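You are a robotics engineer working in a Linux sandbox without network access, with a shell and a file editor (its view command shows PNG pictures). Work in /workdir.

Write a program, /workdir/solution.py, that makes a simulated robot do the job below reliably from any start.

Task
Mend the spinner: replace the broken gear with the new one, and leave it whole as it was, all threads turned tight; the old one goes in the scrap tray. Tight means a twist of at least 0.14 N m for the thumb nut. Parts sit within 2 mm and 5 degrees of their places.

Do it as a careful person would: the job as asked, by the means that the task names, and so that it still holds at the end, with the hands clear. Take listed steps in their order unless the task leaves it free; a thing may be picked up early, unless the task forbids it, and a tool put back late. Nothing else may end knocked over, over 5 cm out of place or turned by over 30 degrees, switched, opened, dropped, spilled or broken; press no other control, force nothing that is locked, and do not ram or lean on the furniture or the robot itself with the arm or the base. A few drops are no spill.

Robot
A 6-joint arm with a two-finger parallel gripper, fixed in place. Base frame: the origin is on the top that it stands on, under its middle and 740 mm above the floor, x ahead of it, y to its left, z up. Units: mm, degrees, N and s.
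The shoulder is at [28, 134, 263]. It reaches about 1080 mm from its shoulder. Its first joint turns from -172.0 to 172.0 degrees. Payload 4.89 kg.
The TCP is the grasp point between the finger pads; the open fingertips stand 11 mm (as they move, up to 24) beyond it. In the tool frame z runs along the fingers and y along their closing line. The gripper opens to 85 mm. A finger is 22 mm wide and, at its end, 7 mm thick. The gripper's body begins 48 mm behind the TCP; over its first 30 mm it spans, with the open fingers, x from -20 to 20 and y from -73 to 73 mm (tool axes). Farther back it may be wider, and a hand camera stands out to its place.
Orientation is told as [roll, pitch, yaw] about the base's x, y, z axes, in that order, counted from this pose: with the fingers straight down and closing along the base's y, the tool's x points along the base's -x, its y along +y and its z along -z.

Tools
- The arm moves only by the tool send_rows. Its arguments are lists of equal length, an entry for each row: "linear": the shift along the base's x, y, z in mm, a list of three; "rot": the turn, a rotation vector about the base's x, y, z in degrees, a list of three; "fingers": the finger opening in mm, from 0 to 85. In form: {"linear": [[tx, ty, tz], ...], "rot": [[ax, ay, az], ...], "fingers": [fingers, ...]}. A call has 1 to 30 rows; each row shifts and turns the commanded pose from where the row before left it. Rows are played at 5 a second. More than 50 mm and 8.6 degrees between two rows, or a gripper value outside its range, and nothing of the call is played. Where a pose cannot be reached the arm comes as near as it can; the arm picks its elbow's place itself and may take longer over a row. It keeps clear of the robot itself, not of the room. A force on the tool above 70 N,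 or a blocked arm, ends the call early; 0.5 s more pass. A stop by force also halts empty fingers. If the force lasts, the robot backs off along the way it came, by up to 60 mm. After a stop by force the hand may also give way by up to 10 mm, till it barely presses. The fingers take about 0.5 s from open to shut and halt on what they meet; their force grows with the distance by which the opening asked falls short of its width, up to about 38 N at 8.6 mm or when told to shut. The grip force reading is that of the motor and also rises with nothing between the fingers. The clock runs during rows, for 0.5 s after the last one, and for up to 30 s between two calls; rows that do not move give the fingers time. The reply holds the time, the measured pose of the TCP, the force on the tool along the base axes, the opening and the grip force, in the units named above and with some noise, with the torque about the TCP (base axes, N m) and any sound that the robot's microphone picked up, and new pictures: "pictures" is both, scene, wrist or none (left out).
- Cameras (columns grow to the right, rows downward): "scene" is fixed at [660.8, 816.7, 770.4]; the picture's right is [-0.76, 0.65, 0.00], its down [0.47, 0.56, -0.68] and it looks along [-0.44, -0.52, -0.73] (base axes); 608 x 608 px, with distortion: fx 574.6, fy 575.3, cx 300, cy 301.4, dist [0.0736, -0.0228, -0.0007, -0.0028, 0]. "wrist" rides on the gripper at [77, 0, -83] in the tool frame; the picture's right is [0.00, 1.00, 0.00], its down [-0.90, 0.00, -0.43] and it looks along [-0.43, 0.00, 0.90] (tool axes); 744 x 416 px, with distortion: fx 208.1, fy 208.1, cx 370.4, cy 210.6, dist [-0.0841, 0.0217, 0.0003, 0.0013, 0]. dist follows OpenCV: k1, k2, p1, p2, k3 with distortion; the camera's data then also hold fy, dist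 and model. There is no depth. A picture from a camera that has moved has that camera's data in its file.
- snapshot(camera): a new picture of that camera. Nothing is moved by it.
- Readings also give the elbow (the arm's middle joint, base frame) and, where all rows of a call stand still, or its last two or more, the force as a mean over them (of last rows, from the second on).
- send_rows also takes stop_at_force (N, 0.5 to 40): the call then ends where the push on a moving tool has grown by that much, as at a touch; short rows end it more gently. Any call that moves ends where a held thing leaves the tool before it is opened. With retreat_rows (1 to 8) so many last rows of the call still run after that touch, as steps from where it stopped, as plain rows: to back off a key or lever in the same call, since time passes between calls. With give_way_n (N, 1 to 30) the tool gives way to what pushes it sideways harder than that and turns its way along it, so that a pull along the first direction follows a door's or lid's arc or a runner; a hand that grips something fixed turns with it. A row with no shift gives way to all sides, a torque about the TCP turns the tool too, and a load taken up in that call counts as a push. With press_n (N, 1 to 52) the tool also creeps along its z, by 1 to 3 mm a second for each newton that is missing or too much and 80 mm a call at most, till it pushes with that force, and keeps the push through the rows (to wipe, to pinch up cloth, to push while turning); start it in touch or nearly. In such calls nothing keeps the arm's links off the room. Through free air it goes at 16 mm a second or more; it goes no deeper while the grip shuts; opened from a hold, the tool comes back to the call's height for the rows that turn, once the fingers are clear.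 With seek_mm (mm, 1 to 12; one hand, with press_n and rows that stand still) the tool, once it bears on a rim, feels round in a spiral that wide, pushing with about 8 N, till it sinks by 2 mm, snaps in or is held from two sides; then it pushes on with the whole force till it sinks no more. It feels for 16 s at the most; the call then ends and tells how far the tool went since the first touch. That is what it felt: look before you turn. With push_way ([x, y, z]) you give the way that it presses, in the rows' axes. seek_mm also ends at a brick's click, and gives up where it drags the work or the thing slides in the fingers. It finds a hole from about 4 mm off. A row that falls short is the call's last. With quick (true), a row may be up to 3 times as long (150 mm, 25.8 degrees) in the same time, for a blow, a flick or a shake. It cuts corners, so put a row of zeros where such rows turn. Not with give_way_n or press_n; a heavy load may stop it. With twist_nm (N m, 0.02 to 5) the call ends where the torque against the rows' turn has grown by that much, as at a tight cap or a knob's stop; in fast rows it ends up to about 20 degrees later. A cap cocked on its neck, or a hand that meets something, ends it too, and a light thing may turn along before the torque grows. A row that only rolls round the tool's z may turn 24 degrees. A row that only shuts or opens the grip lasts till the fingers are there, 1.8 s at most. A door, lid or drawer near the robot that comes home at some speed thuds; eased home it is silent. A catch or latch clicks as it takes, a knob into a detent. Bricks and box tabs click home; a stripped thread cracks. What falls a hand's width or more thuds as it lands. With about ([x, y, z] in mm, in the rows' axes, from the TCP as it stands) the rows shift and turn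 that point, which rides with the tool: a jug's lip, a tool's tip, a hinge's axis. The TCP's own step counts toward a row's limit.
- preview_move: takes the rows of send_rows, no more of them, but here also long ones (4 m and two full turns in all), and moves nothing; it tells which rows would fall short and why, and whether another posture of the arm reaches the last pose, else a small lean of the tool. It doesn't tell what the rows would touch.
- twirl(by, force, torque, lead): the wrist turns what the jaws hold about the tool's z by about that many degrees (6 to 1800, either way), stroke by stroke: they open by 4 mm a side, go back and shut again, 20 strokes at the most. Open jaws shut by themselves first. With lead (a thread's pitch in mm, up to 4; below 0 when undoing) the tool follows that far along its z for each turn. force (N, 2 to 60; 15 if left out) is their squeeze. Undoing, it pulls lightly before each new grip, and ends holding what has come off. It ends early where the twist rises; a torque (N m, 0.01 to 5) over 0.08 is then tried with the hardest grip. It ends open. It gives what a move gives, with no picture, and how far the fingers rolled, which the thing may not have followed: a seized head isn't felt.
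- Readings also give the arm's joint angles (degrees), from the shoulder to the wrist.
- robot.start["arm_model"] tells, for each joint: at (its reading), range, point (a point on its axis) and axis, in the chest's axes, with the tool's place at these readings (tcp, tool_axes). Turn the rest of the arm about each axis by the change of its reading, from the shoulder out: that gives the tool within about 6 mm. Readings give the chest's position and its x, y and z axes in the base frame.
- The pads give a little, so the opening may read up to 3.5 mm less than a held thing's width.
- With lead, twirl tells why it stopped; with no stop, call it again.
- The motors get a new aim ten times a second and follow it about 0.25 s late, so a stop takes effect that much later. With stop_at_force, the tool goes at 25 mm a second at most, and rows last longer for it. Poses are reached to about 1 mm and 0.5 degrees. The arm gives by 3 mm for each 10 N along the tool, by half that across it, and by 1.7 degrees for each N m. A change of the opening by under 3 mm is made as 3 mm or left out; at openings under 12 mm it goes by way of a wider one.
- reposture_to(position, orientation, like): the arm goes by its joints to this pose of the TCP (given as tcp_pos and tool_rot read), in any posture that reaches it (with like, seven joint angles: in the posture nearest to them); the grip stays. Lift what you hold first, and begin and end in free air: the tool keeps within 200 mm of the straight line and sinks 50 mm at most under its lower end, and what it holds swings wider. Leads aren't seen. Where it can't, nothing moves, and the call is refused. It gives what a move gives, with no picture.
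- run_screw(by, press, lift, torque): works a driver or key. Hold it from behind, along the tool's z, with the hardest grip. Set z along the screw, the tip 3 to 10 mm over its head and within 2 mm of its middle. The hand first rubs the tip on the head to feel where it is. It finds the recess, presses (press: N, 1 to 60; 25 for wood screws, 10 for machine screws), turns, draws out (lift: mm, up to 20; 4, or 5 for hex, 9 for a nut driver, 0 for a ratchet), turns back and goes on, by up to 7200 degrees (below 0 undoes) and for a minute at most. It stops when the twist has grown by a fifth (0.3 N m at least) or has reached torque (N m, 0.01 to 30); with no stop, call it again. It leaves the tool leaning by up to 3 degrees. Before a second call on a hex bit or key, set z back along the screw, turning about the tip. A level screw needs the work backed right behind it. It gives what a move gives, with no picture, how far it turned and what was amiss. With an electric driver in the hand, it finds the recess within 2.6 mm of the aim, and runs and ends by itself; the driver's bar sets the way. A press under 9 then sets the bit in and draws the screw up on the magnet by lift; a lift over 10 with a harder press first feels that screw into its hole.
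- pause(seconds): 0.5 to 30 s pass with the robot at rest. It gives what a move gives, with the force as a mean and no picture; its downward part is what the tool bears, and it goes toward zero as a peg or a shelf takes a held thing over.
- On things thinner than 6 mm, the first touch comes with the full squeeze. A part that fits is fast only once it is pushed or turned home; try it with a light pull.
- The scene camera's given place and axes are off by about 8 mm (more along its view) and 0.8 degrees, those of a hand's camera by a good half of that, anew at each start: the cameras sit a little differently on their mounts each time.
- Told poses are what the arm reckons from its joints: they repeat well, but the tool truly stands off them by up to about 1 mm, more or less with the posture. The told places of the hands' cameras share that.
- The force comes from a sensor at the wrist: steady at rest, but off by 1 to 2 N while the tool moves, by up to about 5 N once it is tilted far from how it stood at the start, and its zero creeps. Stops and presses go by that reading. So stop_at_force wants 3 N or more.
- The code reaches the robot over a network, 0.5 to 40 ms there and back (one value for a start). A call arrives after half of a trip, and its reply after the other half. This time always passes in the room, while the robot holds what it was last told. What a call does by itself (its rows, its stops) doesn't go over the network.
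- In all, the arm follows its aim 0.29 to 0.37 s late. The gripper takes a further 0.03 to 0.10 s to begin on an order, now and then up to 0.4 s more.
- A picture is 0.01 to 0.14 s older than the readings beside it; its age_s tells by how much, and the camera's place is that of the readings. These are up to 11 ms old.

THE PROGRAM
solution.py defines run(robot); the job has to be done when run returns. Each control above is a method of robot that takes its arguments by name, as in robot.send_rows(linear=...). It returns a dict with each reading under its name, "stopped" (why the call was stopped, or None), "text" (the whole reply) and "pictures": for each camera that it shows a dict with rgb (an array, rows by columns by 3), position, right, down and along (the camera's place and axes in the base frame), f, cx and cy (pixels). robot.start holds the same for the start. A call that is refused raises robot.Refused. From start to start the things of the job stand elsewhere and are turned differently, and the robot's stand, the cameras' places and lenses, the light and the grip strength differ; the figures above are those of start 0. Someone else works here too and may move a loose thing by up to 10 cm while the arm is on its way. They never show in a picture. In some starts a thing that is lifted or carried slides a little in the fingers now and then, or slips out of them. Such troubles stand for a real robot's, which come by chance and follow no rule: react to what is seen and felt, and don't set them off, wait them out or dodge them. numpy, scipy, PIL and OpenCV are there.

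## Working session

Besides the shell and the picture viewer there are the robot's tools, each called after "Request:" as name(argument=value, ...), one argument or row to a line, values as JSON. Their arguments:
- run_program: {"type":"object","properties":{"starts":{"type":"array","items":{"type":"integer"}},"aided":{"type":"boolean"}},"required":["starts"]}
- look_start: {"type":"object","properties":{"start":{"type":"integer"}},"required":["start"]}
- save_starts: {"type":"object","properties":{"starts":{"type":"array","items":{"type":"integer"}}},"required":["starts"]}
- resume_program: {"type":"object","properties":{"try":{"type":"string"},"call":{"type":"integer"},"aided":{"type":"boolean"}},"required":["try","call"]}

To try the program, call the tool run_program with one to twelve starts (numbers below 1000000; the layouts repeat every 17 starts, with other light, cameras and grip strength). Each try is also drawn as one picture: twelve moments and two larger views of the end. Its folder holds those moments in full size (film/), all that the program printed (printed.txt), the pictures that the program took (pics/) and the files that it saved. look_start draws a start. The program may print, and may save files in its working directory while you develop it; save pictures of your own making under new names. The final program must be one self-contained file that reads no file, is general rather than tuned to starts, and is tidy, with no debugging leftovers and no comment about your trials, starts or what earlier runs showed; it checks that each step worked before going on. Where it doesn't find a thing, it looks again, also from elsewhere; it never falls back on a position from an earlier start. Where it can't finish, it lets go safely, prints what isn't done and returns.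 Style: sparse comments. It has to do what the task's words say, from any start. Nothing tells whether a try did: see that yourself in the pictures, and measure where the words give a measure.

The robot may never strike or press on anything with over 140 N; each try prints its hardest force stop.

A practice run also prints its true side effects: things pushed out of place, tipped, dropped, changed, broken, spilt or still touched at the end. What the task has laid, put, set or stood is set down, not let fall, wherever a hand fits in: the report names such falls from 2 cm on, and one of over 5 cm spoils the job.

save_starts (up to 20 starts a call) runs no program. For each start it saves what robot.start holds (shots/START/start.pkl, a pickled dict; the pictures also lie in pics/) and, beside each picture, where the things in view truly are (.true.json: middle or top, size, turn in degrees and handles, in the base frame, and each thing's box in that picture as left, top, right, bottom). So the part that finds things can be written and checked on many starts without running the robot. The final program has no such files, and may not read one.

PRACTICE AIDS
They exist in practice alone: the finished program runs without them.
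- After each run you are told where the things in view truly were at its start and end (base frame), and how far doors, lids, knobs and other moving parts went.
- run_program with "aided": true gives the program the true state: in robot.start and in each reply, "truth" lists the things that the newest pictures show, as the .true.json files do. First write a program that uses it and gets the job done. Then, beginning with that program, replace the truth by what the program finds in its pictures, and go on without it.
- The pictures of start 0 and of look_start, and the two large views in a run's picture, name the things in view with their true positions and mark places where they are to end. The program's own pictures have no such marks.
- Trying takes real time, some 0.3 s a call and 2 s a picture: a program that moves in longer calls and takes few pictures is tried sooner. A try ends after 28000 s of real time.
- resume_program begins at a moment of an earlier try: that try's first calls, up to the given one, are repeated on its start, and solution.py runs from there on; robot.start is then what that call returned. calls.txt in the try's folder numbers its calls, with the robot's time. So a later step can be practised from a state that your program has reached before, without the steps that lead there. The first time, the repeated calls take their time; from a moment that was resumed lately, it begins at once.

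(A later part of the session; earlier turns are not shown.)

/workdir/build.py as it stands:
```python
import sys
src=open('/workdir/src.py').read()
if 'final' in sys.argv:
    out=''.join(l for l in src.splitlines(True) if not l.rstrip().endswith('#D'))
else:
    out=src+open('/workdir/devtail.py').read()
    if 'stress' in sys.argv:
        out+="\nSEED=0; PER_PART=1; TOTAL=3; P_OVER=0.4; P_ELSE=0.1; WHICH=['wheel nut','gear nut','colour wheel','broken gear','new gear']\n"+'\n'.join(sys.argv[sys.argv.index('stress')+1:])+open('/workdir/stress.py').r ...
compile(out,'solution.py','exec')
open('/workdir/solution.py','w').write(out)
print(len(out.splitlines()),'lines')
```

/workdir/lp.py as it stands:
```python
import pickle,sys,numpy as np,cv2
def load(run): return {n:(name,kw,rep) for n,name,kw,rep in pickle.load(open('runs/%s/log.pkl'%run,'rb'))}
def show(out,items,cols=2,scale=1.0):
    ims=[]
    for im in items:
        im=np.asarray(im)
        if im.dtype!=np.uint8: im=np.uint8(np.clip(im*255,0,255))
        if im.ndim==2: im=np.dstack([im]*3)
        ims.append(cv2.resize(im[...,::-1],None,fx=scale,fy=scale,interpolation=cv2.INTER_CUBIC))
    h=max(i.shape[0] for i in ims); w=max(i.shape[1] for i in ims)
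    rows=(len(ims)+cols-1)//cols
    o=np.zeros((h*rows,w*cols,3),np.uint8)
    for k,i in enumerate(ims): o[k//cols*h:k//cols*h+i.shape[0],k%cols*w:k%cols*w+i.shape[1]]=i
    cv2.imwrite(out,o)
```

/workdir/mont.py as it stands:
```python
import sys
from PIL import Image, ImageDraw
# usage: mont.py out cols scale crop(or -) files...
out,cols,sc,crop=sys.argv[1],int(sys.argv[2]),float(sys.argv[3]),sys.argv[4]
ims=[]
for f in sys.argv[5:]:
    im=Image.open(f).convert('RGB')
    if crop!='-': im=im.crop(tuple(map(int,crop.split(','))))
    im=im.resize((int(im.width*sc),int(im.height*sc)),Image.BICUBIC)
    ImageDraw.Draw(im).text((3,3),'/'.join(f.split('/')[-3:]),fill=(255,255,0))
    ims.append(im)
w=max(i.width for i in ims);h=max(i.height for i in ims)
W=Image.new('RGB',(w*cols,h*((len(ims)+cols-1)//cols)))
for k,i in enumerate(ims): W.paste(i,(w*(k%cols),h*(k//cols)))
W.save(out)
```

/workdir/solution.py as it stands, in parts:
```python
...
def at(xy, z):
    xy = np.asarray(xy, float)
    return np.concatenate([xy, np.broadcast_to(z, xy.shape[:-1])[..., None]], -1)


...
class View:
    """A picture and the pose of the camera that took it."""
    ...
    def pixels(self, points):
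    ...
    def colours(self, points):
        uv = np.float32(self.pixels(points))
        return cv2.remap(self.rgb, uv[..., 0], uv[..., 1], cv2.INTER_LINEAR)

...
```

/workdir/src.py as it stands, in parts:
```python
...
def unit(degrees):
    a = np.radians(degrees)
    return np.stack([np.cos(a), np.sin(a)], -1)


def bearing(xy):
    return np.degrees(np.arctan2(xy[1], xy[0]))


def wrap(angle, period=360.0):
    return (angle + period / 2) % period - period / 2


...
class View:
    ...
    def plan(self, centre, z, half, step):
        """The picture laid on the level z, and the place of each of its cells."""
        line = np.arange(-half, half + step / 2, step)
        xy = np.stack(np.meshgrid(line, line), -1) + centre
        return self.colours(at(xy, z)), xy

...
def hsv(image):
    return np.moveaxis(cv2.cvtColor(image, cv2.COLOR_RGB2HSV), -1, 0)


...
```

```bash
cd /workdir && for s in 14 19; do grep -B4 -m1 "TROUBLE a part slipped" runs/013_start$s/trace.txt | cut -c1-220; done; awk '/measured gear nut/,/TROUBLE the gear nut does/' runs/013_start14/trace.txt | grep -v preview | head -42 | tail -24 | cut -c1-330; python3 - <<'E'
from lp import *
a=load('013_start14')
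ns=[n for n in a if a[n][2].get('pictures',{}).get('wrist') is not None and any(t.get('tilt')==180 for t in a[n][2].get('truth',[]))]
print(ns[:20])
import solution as S
ims=[]
for n in ns[:6]:
    v=S.View(a[n][2],'wrist'); 
    for p in ([263,639,7],[205,718,7]):
        u=v.pixels(np.array(p,float)); ims.append(cv2.getRectSubPix(np.uint8(v.rgb*255),(90,90),tuple(map(float,u))))
show('pics/a.png',ims[0::2]+ims[1::2],6,2.5)
E
```

```text
218 send_ro n3 d[0.0, 0.0, 0.0] r[0.0, 0.0, 0.0] f10.0 {'pictures': 'wrist'} -> t454.2 p[205.3, 647.5, 27.2] r[0.1, 0.3, 89.9] F[-0.55, 0.84, 1.46] T0.01 w25.2
   # hole [205.32 647.86] off [0.12 0.13] size 2.98 fill 1.00 contrast 0.94 face 0.83
   # hold gear nut [  0.43  -0.04 -13.2 ]
219 send_ro n9 d[0.0, 0.0, 85.6] r[0.1, -0.0, -0.1] f10.0  -> t456.0 p[205.1, 647.1, 109.2] r[0.1, 0.1, 89.9] F[-0.8, 0.1, 0.8] T0.01 w9.7 STOP stopped in row 7: the held thing left the tool; the commanded pose is now th
   # TROUBLE a part slipped out
264 send_ro n3 d[0.0, 0.0, 0.0] r[0.0, 0.0, 0.0] f10.0 {'pictures': 'wrist'} -> t555.6 p[255.4, 719.6, 26.9] r[0.1, 0.0, 89.9] F[-0.59, -0.45, 0.38] T-0.02 w25.2
   # hole [255.54 719.2 ] off [0.11 0.11] size 3.04 fill 1.00 contrast 0.94 face 0.87
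   # hold wheel nut [ -0.4   -0.16 -12.9 ]
265 send_ro n9 d[0.0, 0.0, 85.3] r[0.0, -0.0, -0.3] f10.0  -> t558.0 p[255.5, 719.4, 112.5] r[0.1, 0.0, 89.9] F[-0.3, 0.08, -0.96] T-0.03 w10.5 STOP stopped in row 9: the held thing left the tool; the commanded pose is n
   # TROUBLE a part slipped out
243 send_ro n16 d[0.0, 0.0, -23.0] r[0.0, 0.0, 0.0] f10.0 {'stop_at_force': 5.0} -> t501.9 p[79.4, 648.5, 81.1] r[-0.1, 0.1, 90.1] F[-0.09, 1.05, 0.93] T0.0 w26.0
   # nut at 54.80 [-0.13 -0.16]
244 send_ro n4 d[0.0, 0.0, 19.0] r[-0.0, 0.0, 0.0] f10.0 {'pictures': 'wrist'} -> t503.4 p[79.2, 648.5, 100.2] r[-0.1, 0.0, 90.1] F[-0.51, 0.83, 0.12] T0.01 w26.0
   # hole [ 79.34 647.9 ] off [-0.05 -0.03] size 3.79 fill 1.00 contrast 0.91 face 0.76
245 send_ro n15 d[0.0, 0.0, -19.0] r[0.0, 0.0, 0.0] f10.0 {'stop_at_force': 5.0} -> t507.1 p[79.5, 648.7, 80.8] r[-0.1, 0.1, 90.1] F[0.1, 1.02, 0.65] T0.01 w26.0
   # nut at 54.50 [-0.03  0.04]
246 send_ro n4 d[0.0, 0.0, 19.0] r[-0.0, 0.0, -0.0] f10.0 {'pictures': 'wrist'} -> t508.5 p[79.4, 648.8, 99.7] r[-0.1, 0.1, 90.1] F[0.18, 0.95, -0.23] T0.0 w26.0
   # hole [ 79.54 648.45] off [-0.05  0.25] size 3.80 fill 1.00 contrast 0.91 face 0.76
247 send_ro n15 d[0.0, 0.0, -18.8] r[0.0, 0.0, 0.0] f10.0 {'stop_at_force': 5.0} -> t512.2 p[78.9, 648.5, 81.6] r[-0.1, 0.1, 90.1] F[-0.09, 0.52, 1.04] T0.01 w26.0
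   # nut at 55.30 [-0.63 -0.16]
248 send_ro n4 d[0.0, 0.0, 19.0] r[0.0, 0.0, -0.0] f10.0 {'pictures': 'wrist'} -> t513.7 p[79.0, 648.5, 100.3] r[-0.1, 0.0, 90.1] F[0.14, 0.72, 0.23] T-0.01 w26.0
   # TROUBLE the gear nut does not find its stud
   # measured gear nut [238.53 638.39] foot -4.50 tilt 0.00 0.00 score 2.84
   # TRUE [80.0, 575.0, 59.0] tilt 0 z[52.0, 66.0]; [239.0, 638.0, 7.0] tilt 180 z[0.0, 14.0]; [205.0, 718.0, 7.0] tilt 0 z[0.0, 14.0]
294 send_ro n19 d[8.5, 57.2, 0.0] r[0.0, 0.1, 89.9] f40.0 {'pictures': 'wrist'} -> t600.1 p[238.9, 694.9, 129.8] r[0.0, 0.1, 89.9] F[0.22, 0.12, 1.21] T0.01 w40.3
   # search gear nut [238.44 637.3 ] 0.95
296 send_ro n4 d[-0.2, -57.7, 0.1] r[0.0, -0.0, 0.1] f40.0  -> t601.7 p[238.3, 637.0, 129.8] r[0.0, 0.1, 89.9] F[0.02, 0.3, 0.8] T0.0 w40.3
297 send_ro n5 d[0.0, 0.1, -61.5] r[0.0, -0.0, 0.1] f40.0  -> t603.4 p[238.0, 637.2, 68.7] r[0.0, 0.1, 89.9] F[-0.3, 0.82, 1.01] T0.01 w40.3
298 send_ro n8 d[0.0, 0.0, -20.1] r[0.0, 0.0, 0.0] f40.0 {'stop_at_force': 5.0, 'pictures': 'wrist'} -> t605.7 p[238.0, 637.4, 48.7] r[0.0, 0.1, 89.9] F[0.1, 0.84, 1.25] T0.0 w40.3
   # hole [238.74 638.04] off [0.3  0.75] size 3.72 fill 1.00 contrast 0.91 face 0.76
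299 send_ro n3 d[0.4, 0.8, 0.0] r[0.0, -0.0, -0.1] f40.0  -> t607.0 p[239.0, 638.1, 48.7] r[0.0, 0.1, 89.9] F[0.62, 0.64, 1.35] T0.0 w40.3
300 send_ro n8 d[0.0, 0.0, -21.9] r[0.0, 0.0, 0.0] f40.0 {'stop_at_force': 5.0, 'pictures': 'wrist'} -> t609.2 p[239.1, 638.6, 26.6] r[0.0, 0.1, 89.9] F[0.08, 0.74, 1.81] T0.0 w40.3
   # hole [238.86 638.22] off [0.12 0.17] size 3.76 fill 1.00 contrast 0.95 face 0.84
301 send_ro n3 d[0.0, 0.0, 0.0] r[0.0, 0.0, 0.0] f10.0 {'pictures': 'wrist'} -> t610.7 p[238.2, 637.8, 26.7] r[0.0, 0.1, 89.9] F[0.6, 0.96, 1.56] T0.0 w25.6
[223, 225, 227, 230, 232, 236, 238, 239, 242, 244, 246, 248, 254, 258, 262, 263, 264, 267, 271, 276]
```

View /workdir/pics/a.png

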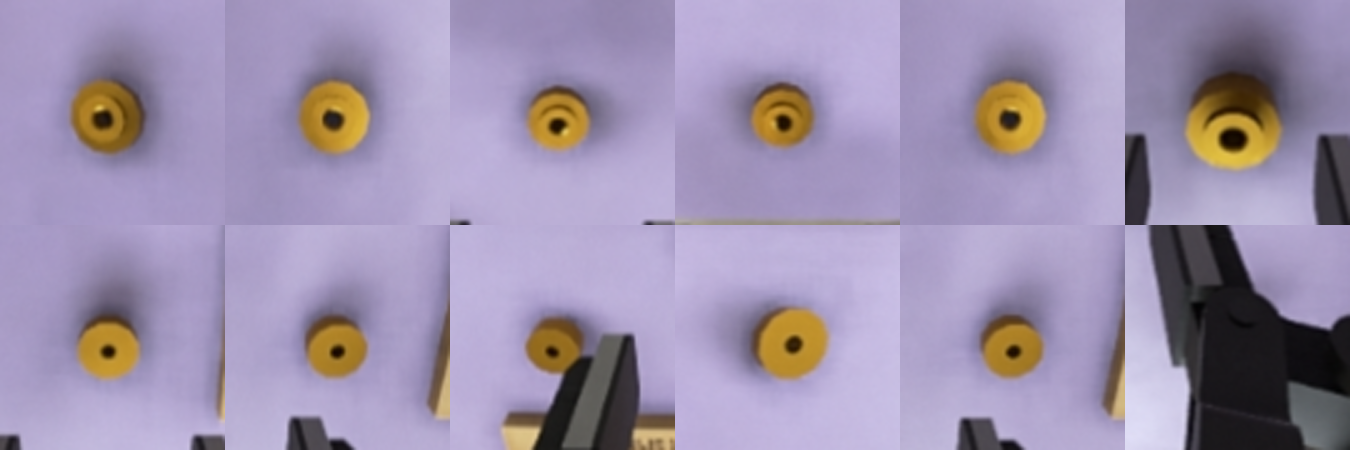

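```bash
cd /workdir
python3 - <<'E'
from lp import *
import solution as S
ims=[]
for run in ['013_start17','013_start18','013_start19','013_start8','013_start9','013_start20']:
    a=load(run)
    n=[n for n in a if a[n][2].get('pictures',{}).get('wrist') is not None and a[n][2]['tcp_pos'][2]>300][-1 if run!='013_start19' else 0]
    v=S.View(a[n][2],'wrist')
    t={x['name']:np.array(x['centre'][:2]) for x in a[n][2]['truth'] if 'centre' in x}
    c=t['broken gear']; u=t['colour wheel']-t['crank gear']; u/=np.linalg.norm(u); w=np.array([-u[1],u[0]])
    L=np.arange(-450,300,1.7); M=np.arange(-400,400,1.7)
    xy=c+L[:,None,None]*u+M[None,:,None]*w
    im=np.uint8(v.colours(S.at(xy,0))*255).copy()
    for k in range(-400,400,100):
        cv2.line(im,(int((k+400)/1.7),0),(int((k+400)/1.7),500),(255,255,255),1); cv2.line(im,(0,int((k+450)/1.7)),(500,int((k+450)/1.7)),(255,255,255),1)
    ims.append(im)
show('pics/a.png',ims,3,1.0)
E
```

```text
(no output)
```

View /workdir/pics/a.png

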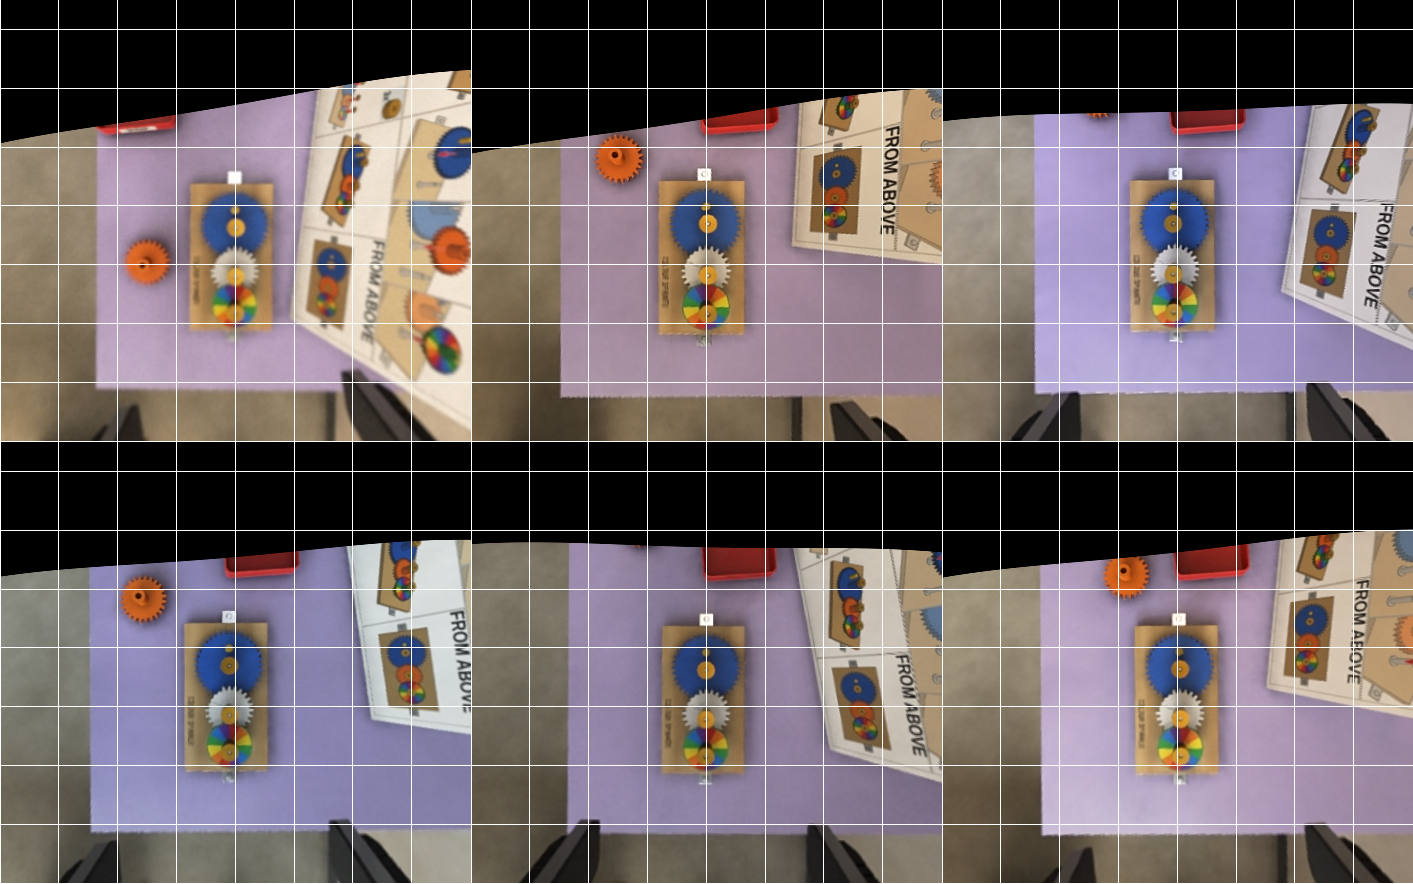

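```bash
cd /workdir && cat > t_col.py <<'E'
from lp import *
import glob,re, solution as S
def calib(run):
    t=open('runs/%s/trace.txt'%run).read()
    m=re.findall(r'# calibration \[(.*?)\]',t,re.S)[-1]
    x=np.array(m.split(),float); return x[:6],x[6:].reshape(3,2)
if __name__=='__main__':
  for run in sorted(r[5:] for r in glob.glob('runs/01[23]_*')):
    a=load(run); cal,ax=calib(run); u=(ax[2]-ax[0])/127.2; fr=np.array([u[1],-u[0]])
    N=[];B=[];Y=[]
    for n in a:
        r=a[n][2]
        if r.get('pictures',{}).get('wrist') is None or not 120<r['tcp_pos'][2]<240 or r['gripper_width']<35: continue
        v=S.View(r,'wrist',cal)
        for t in r['truth']:
            if t['name']=='thumb nut' and t['tilt']==0:
                c=np.array(t['centre'])
                uv=v.pixels(c)
                if np.hypot(*(c[:2]-v.place[:2]))<100 and 20<uv[1]<230 and (c[2]<10 or n<30):
                    col=v.colours(S.at(c[:2]+np.multiply.outer([6,8,10.],S.unit(np.arange(0,360,30))),c[2]+7))
                    N.append(np.median(S.hsv(col).reshape(3,-1),1))
        for p in (ax[2]+45*u+45*fr, ax[2]+45*u-45*fr, ax[1]-52*fr, ax[0]-55*u+60*fr):
            uv=v.pixels(S.at(p,12))
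            if np.hypot(*(p-v.place[:2]))<150 and 20<uv[1]<230:
                col=v.colours(S.at(p+np.multiply.outer([2,4.],S.unit(np.arange(0,360,60))),12)); B.append(np.median(S.hsv(col).reshape(3,-1),1))
    N=np.array(N);B=np.array(B); B=B[(abs(B[:,0]-33)<12)]
    f=lambda X,k,p:' '.join(('%.0f' if k==0 else '%.2f')%x for x in np.percentile(X[:,k],p))
    print(run[4:].ljust(8),'nut H',f(N,0,[0,50,100]),'S',f(N,1,[0,50,100]),'V',f(N,2,[0,100]),'| board H',f(B,0,[5,50,95]),'S',f(B,1,[5,50,95]),'V',f(B,2,[5,95]))
E
python3 t_col.py; python3 - <<'E'
from t_col import *
a=load('013_start14'); cal,ax=calib('013_start14')
ims=[]
for n,z in ((298,14),(298,9),(300,14),(300,9)):
    v=S.View(a[n][2],'wrist',cal); im,xy=v.plan(np.array([238.8,638.1]),z,20,0.125); im=np.uint8(im*255).copy()
    for r in (8,13): cv2.circle(im,(160,160),int(r*8),(255,0,0),1)
    ims.append(im)
a=load('013_start22'); cal,ax=calib('013_start22')
ns=[n for n in a if a[n][2].get('pictures',{}).get('wrist') is not None and any(abs(t['centre'][2]-43)<2 for t in a[n][2].get('truth',[]) if t['name']=='thumb nut')]
for n in ns[:4]:
    v=S.View(a[n][2],'wrist',cal); im,xy=v.plan(np.array([90,704.]),36,80,0.5); ims.append(im)
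show('pics/a.png',ims,4,1.0)
E
```

```text
start0   nut H 37 38 41 S 0.77 0.80 0.85 V 0.43 0.89 | board H 31 33 35 S 0.46 0.49 0.51 V 0.60 0.86
start1   nut H 41 41 58 S 0.60 0.79 0.82 V 0.50 1.00 | board H 35 36 40 S 0.43 0.48 0.50 V 0.64 0.88
start11  nut H 41 43 47 S 0.74 0.77 0.81 V 0.42 0.91 | board H 37 38 41 S 0.37 0.39 0.42 V 0.52 0.82
start12  nut H 38 39 48 S 0.67 0.78 0.82 V 0.44 1.00 | board H 30 32 33 S 0.41 0.43 0.46 V 0.50 0.80
start15  nut H 35 36 48 S 0.77 0.81 0.84 V 0.60 1.00 | board H 28 32 34 S 0.46 0.49 0.52 V 0.74 1.00
start16  nut H 39 41 46 S 0.75 0.79 0.83 V 0.50 0.92 | board H 34 38 41 S 0.40 0.43 0.46 V 0.54 0.83
start2   nut H 35 36 52 S 0.72 0.83 0.86 V 0.49 1.00 | board H 30 31 34 S 0.53 0.57 0.59 V 0.63 0.93
start3   nut H 38 40 45 S 0.73 0.78 0.81 V 0.40 0.85 | board H 33 34 35 S 0.42 0.44 0.46 V 0.45 0.68
start5   nut H 39 41 61 S 0.30 0.78 0.81 V 0.58 1.00 | board H 32 37 40 S 0.38 0.46 0.51 V 0.73 0.99
start6   nut H 38 39 44 S 0.77 0.81 0.83 V 0.42 0.92 | board H 33 35 35 S 0.48 0.51 0.53 V 0.51 0.78
start7   nut H 40 44 48 S 0.71 0.77 0.80 V 0.57 0.98 | board H 36 43 44 S 0.37 0.40 0.44 V 0.70 0.93
start9   nut H 38 39 49 S 0.77 0.80 0.85 V 0.40 1.00 | board H 33 34 35 S 0.46 0.47 0.49 V 0.50 0.72
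start10  nut H 39 39 60 S 0.62 0.80 0.82 V 0.43 1.00 | board H 33 34 35 S 0.44 0.47 0.50 V 0.59 0.82
start13  nut H 37 39 40 S 0.79 0.81 0.85 V 0.46 0.95 | board H 33 34 35 S 0.47 0.50 0.51 V 0.58 0.85
start14  nut H 40 41 58 S 0.50 0.77 0.79 V 0.53 1.00 | board H 33 37 40 S 0.36 0.41 0.45 V 0.61 0.88
start17  nut H 38 38 59 S 0.59 0.81 0.83 V 0.49 1.00 | board H 31 33 35 S 0.47 0.51 0.54 V 0.59 0.86
start18  nut H 35 37 45 S 0.76 0.85 0.87 V 0.47 1.00 | board H 32 32 33 S 0.54 0.55 0.57 V 0.54 0.77
start19  nut H 39 40 44 S 0.71 0.76 0.79 V 0.45 0.92 | board H 31 32 33 S 0.40 0.43 0.44 V 0.54 0.75
start20  nut H 36 39 50 S 0.74 0.81 0.89 V 0.36 1.00 | board H 33 35 37 S 0.44 0.48 0.50 V 0.66 0.93
start22  nut H 39 39 48 S 0.68 0.81 0.84 V 0.43 0.99 | board H 33 34 36 S 0.46 0.47 0.49 V 0.55 0.79
start23  nut H 35 36 47 S 0.77 0.82 0.85 V 0.53 1.00 | board H 30 31 32 S 0.50 0.52 0.54 V 0.58 0.84
start4   nut H 40 40 46 S 0.76 0.80 0.83 V 0.37 0.92 | board H 34 35 36 S 0.45 0.49 0.51 V 0.50 0.73
start8   nut H 41 42 43 S 0.75 0.78 0.79 V 0.41 0.79 | board H 36 38 38 S 0.35 0.39 0.41 V 0.49 0.73
start9   nut H 37 39 48 S 0.78 0.81 0.85 V 0.39 1.00 | board H 33 34 35 S 0.44 0.47 0.49 V 0.47 0.72
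```

View /workdir/pics/a.png

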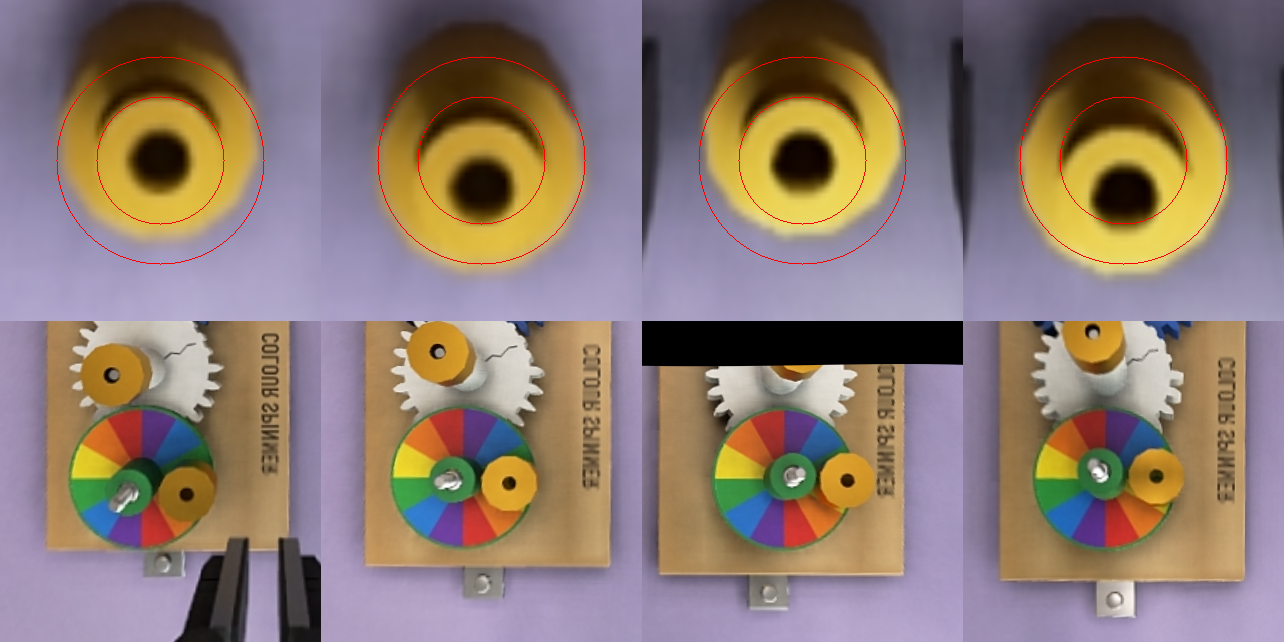

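```bash
cd /workdir
cat > exp.py <<'E'
import numpy as np
def run(robot):
    z=[[0,0,0]]
    p0=np.array(robot.start['tcp_pos'])
    r=robot.send_rows(linear=z*3,rot=z*3,fingers=[GRIP]*3)
    print('w',r['gripper_width'],r['gripper_force'])
    n=int(np.ceil(1.5*85/PACE)); s=np.arange(1,n+1)/n; d=np.diff(s*s*(3-2*s),prepend=0)*85
    rows=[[0,0,float(x)] for x in d]+z*2
    r=robot.send_rows(linear=rows,rot=z*len(rows),fingers=[GRIP]*len(rows))
    print(r['stopped'] and r['stopped'][:45],r['tcp_pos'],r['gripper_width'])
    r=robot.send_rows(linear=[[0,0,20]]*3+z*3,rot=z*6,fingers=[GRIP]*6,pictures='both')
    print([(np.round(np.array(t['centre'])-p0*[1,1,0]).tolist(),t['tilt']) for t in r['truth'] if 'nut' in t['name']])
E
mk(){ (cat exp.py; echo "GRIP=$1; PACE=$2") > solution.py; }; mk 23 8; grep -n "" runs/013_start19/calls.txt | sed -n '1,3p' | cut -c1-200; grep -c "" runs/013_start19/calls.txt; grep -n "55[45]\.\|55[678]\." runs/013_start19/calls.txt | cut -c1-160;  grep -n "45[2346]\." runs/013_start14/calls.txt | cut -c1-160
```

```text
1:1 2.1 s send_rows
2:2 2.1 s preview_move
3:3 6.8 s send_rows
1096
263:263 554.1 s send_rows
264:264 555.6 s send_rows
265:265 558.0 s send_rows
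942:942 1557.8 s send_rows
217:217 452.7 s send_rows
218:218 454.2 s send_rows
219:219 456.0 s send_rows
```

Request:
resume_program(
  try="013_start19",
  call=263,
  aided=true,
)

```text
start 19: the program ran to its end; ended at 562 s after 3 calls; force stops 0; side effects: spinner nut2 on the floor; picture: runs/014_start19/film.png
truly, at the start (base frame, mm): crank gear middle [130.0, 575.0, 33.0], turned 90.0 degrees; new gear middle [255.0, 363.0, 19.0], turned -115.0 degrees; colour wheel middle [130.0, 703.0, 33.0], turned 90.0 degrees; thumb nut middle [130.0, 575.0, 59.0], turned 90.0 degrees; thumb nut middle [130.0, 648.0, 59.0], turned 90.0 degrees; thumb nut middle [130.0, 703.0, 59.0], turned 90.0 degrees; broken gear middle [130.0, 648.0, 33.0], turned 90.0 degrees; scrap tray top [80.0, 360.0, 4.0], turned 94.0 degrees; leaflet middle [-177.0, 503.0, 133.0], turned 80.0 degrees; scrap tray middle [80.0, 360.0, 15.0], turned 94.0 degrees
truly, at the end (base frame, mm): crank gear middle [130.0, 575.0, 33.0], turned 90.0 degrees; new gear middle [130.0, 648.0, 33.0], turned -119.0 degrees; colour wheel middle [130.0, 703.0, 33.0], turned 90.0 degrees; thumb nut middle [130.0, 575.0, 59.0], turned 90.0 degrees; thumb nut middle [130.0, 648.0, 59.0], turned 16.0 degrees; thumb nut middle [746.0, 315.0, -729.0], turned -2.0 degrees; broken gear middle [80.0, 360.0, 23.0], turned 84.0 degrees; scrap tray middle [80.0, 360.0, 15.0], turned 94.0 degrees
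w 25.2 18.8
stopped in row 18: the held thing left the to [255.3, 718.9, 111.8] 21.9
[([-126.0, -145.0, 59.0], 0), ([-126.0, -72.0, 59.0], 0), ([490.0, -404.0, -730.0], 36)]
```

```bash
cd /workdir && ls runs/014_start19/film runs/014_start19/pics; cat runs/014_start19/calls.txt | tail -4
```

```text
runs/014_start19/film:
00_0s.png
01_26s.png
02_57s.png
03_84s.png
04_111s.png
05_143s.png
06_191s.png
07_245s.png
08_306s.png
09_383s.png
10_503s.png
11_562s.png

runs/014_start19/pics:
308_wrist.json
308_wrist.png
312_scene.json
312_scene.png
312_wrist.json
312_wrist.png
263 554.1 s send_rows
264 555.8 s send_rows
265 559.6 s send_rows
266 561.5 s send_rows
```

View /workdir/runs/014_start19/film.png

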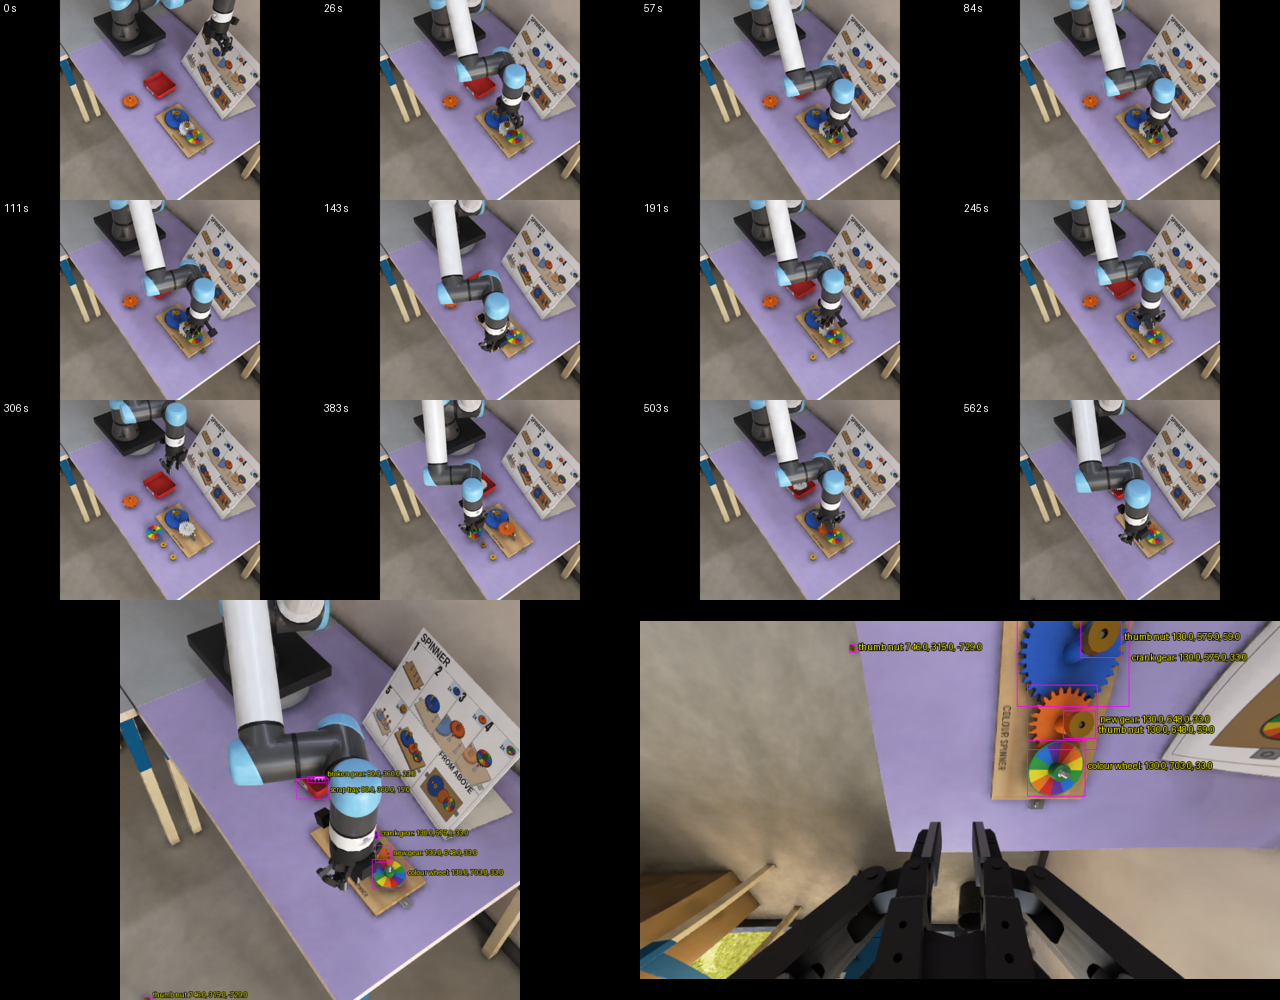

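```bash
cd /workdir && mk(){ (cat exp.py; echo "GRIP=$1; PACE=$2") > solution.py; }; mk 10 8
```

```text
(no output)
```

Request:
resume_program(
  try="013_start19",
  call=263,
  aided=true,
)

```text
start 19: the program ran to its end; ended at 562 s after 3 calls; force stops 0; side effects: spinner nut2 is still touched; picture: runs/015_start19/film.png
truly, at the start (base frame, mm): crank gear middle [130.0, 575.0, 33.0], turned 90.0 degrees; new gear middle [255.0, 363.0, 19.0], turned -115.0 degrees; colour wheel middle [130.0, 703.0, 33.0], turned 90.0 degrees; thumb nut middle [130.0, 575.0, 59.0], turned 90.0 degrees; thumb nut middle [130.0, 648.0, 59.0], turned 90.0 degrees; thumb nut middle [130.0, 703.0, 59.0], turned 90.0 degrees; broken gear middle [130.0, 648.0, 33.0], turned 90.0 degrees; scrap tray top [80.0, 360.0, 4.0], turned 94.0 degrees; leaflet middle [-177.0, 503.0, 133.0], turned 80.0 degrees; scrap tray middle [80.0, 360.0, 15.0], turned 94.0 degrees
truly, at the end (base frame, mm): crank gear middle [130.0, 575.0, 33.0], turned 90.0 degrees; new gear middle [130.0, 648.0, 33.0], turned -119.0 degrees; colour wheel middle [130.0, 703.0, 33.0], turned 90.0 degrees; thumb nut middle [130.0, 575.0, 59.0], turned 90.0 degrees; thumb nut middle [130.0, 648.0, 59.0], turned 16.0 degrees; thumb nut middle [255.0, 719.0, 152.0], turned 13.0 degrees; broken gear middle [80.0, 360.0, 23.0], turned 84.0 degrees; scrap tray middle [80.0, 360.0, 15.0], turned 94.0 degrees
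w 25.2 33.1
None [255.5, 719.0, 111.5] 25.2
[([-126.0, -145.0, 59.0], 0), ([-126.0, -72.0, 59.0], 0), ([-0.0, -1.0, 152.0], 1)]
```

```bash
cd /workdir && mk(){ (cat exp.py; echo "GRIP=$1; PACE=$2") > solution.py; }; mk 23 14
```

```text
(no output)
```

Request:
resume_program(
  try="013_start19",
  call=263,
  aided=true,
)

```text
start 19: the program ran to its end; ended at 561 s after 3 calls; force stops 0; side effects: spinner nut2 is still touched; picture: runs/016_start19/film.png
truly, at the start (base frame, mm): crank gear middle [130.0, 575.0, 33.0], turned 90.0 degrees; new gear middle [255.0, 363.0, 19.0], turned -115.0 degrees; colour wheel middle [130.0, 703.0, 33.0], turned 90.0 degrees; thumb nut middle [130.0, 575.0, 59.0], turned 90.0 degrees; thumb nut middle [130.0, 648.0, 59.0], turned 90.0 degrees; thumb nut middle [130.0, 703.0, 59.0], turned 90.0 degrees; broken gear middle [130.0, 648.0, 33.0], turned 90.0 degrees; scrap tray top [80.0, 360.0, 4.0], turned 94.0 degrees; leaflet middle [-177.0, 503.0, 133.0], turned 80.0 degrees; scrap tray middle [80.0, 360.0, 15.0], turned 94.0 degrees
truly, at the end (base frame, mm): crank gear middle [130.0, 575.0, 33.0], turned 90.0 degrees; new gear middle [130.0, 648.0, 33.0], turned -119.0 degrees; colour wheel middle [130.0, 703.0, 33.0], turned 90.0 degrees; thumb nut middle [130.0, 575.0, 59.0], turned 90.0 degrees; thumb nut middle [130.0, 648.0, 59.0], turned 16.0 degrees; thumb nut middle [255.0, 719.0, 152.0], turned 13.0 degrees; broken gear middle [80.0, 360.0, 23.0], turned 84.0 degrees; scrap tray middle [80.0, 360.0, 15.0], turned 94.0 degrees
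w 25.2 18.8
None [255.4, 719.1, 112.0] 25.2
[([-126.0, -145.0, 59.0], 0), ([-126.0, -72.0, 59.0], 0), ([-0.0, -1.0, 152.0], 1)]
```

```bash
cd /workdir
python3 - <<'E'
from t_col import *
seen=set()
for run in sorted(r[5:] for r in glob.glob('runs/01[23]_*')):
    k=int(run.split('start')[1])%17
    if k in seen: continue
    seen.add(k)
    a=load(run); cal,ax=calib(run); u=(ax[2]-ax[0])/127.2; back=np.array([-u[1],u[0]])
    L=[t for n in a for t in a[n][2].get('truth',[]) if t['name']=='leaflet']
    if not L: print(k,'none'); continue
    t=L[0]; c=np.array(t['centre'][:2])-ax[1]
    if k==0: print(t)
    print(k,'along %.0f back %.0f yaw %.0f'%(c@u,c@back,S.wrap(t['yaw']-S.bearing(u))),t['size'], 'base along %.0f back %.0f'%(-ax[1]@u,-ax[1]@back))
a=load('013_start17'); cal,ax=calib('013_start17')
n=[n for n in a if a[n][2].get('pictures',{}).get('scene') is not None]
print(n)
E
python3 mont.py pics/a.png 3 0.85 - runs/013_start17/film/00*.png runs/013_start18/film/00*.png runs/013_start20/film/00*.png
```

```text
{'name': 'leaflet', 'centre': [-86.0, 438.0, 133.0], 'size': [420.0, 193.0, 265.0], 'yaw': 84.0, 'tilt': 0, 'foot_top_z': [0.0, 265.0]}Traceback (most recent call last):
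  File "<stdin>", line 12, in <module>
AttributeError: module 'solution' has no attribute 'wrap'
```

View /workdir/pics/a.png

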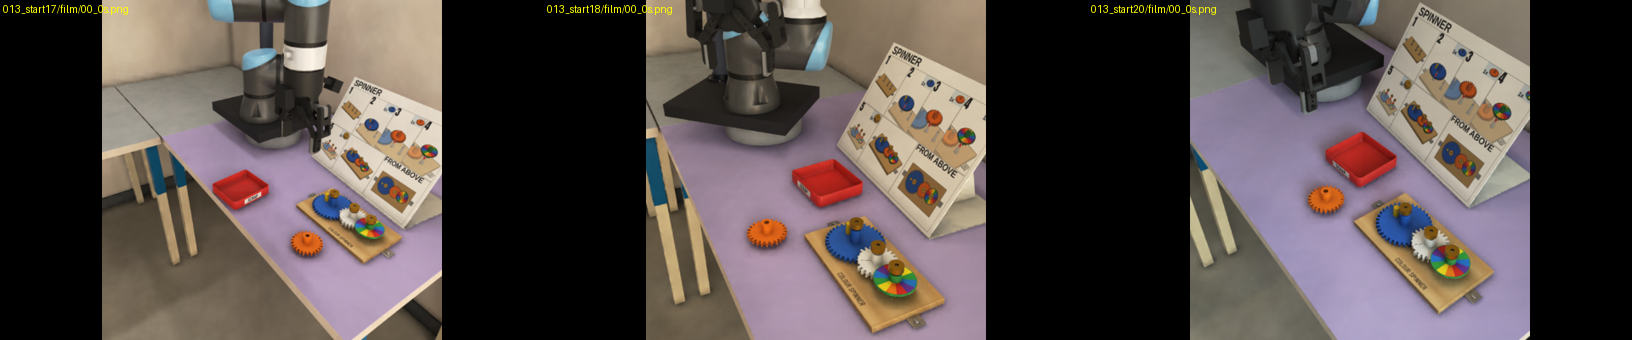

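```bash
cd /workdir && python3 build.py >/dev/null && python3 - <<'E'
from t_col import *
seen={}
for run in sorted(r[5:] for r in glob.glob('runs/01[23]_*')):
    k=int(run.split('start')[1])%17
    if k in seen: continue
    a=load(run); cal,ax=calib(run); u=(ax[2]-ax[0])/127.2; back=np.array([-u[1],u[0]])
    L=[t for n in a for t in a[n][2].get('truth',[]) if t['name']=='leaflet']
    t=L[0]; c=np.array(t['centre'][:2])-ax[1]; c=np.array([c@u,c@back]); y=S.wrap(t['yaw']-S.bearing(u))
    e=[c+s*210*S.unit(y)-96.5*S.unit(y+90) for s in (-1,1)]
    seen[k]='%2d edge from %s to %s; base %s'%(k,e[0].round(),e[1].round(),np.round([-ax[1]@u,-ax[1]@back]))
for k in sorted(seen): print(seen[k])
E
```

```text
 0 edge from [-329.  142.] to [89. 97.]; base [-548.  130.]
 1 edge from [-454.  166.] to [-35. 144.]; base [-647.   30.]
 2 edge from [-368.  248.] to [ 46. 175.]; base [-647.  131.]
 3 edge from [-453.  190.] to [-35. 146.]; base [-646.  181.]
 4 edge from [-291.  182.] to [126. 233.]; base [-649.   80.]
 5 edge from [-350.  211.] to [ 69. 183.]; base [-647.   78.]
 6 edge from [-453.  230.] to [-37. 172.]; base [-648.  130.]
 7 edge from [-422.  149.] to [ -4. 184.]; base [-647.   82.]
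 8 edge from [-394.  185.] to [ 22. 244.]; base [-648. -120.]
 9 edge from [-344.  133.] to [ 68. 214.]; base [-598.   79.]
10 edge from [-427.  219.] to [-16. 132.]; base [-648. -121.]
11 edge from [-387.  151.] to [ 19. 259.]; base [-648.   79.]
12 edge from [-404.  156.] to [ 11. 222.]; base [-649.   80.]
13 edge from [-273.  208.] to [146. 230.]; base [-647.   79.]
14 edge from [-387.  147.] to [ 20. 248.]; base [-648.   80.]
15 edge from [-364.  216.] to [ 52. 157.]; base [-647.   30.]
16 edge from [-248.  130.] to [167. 196.]; base [-648.  130.]
```

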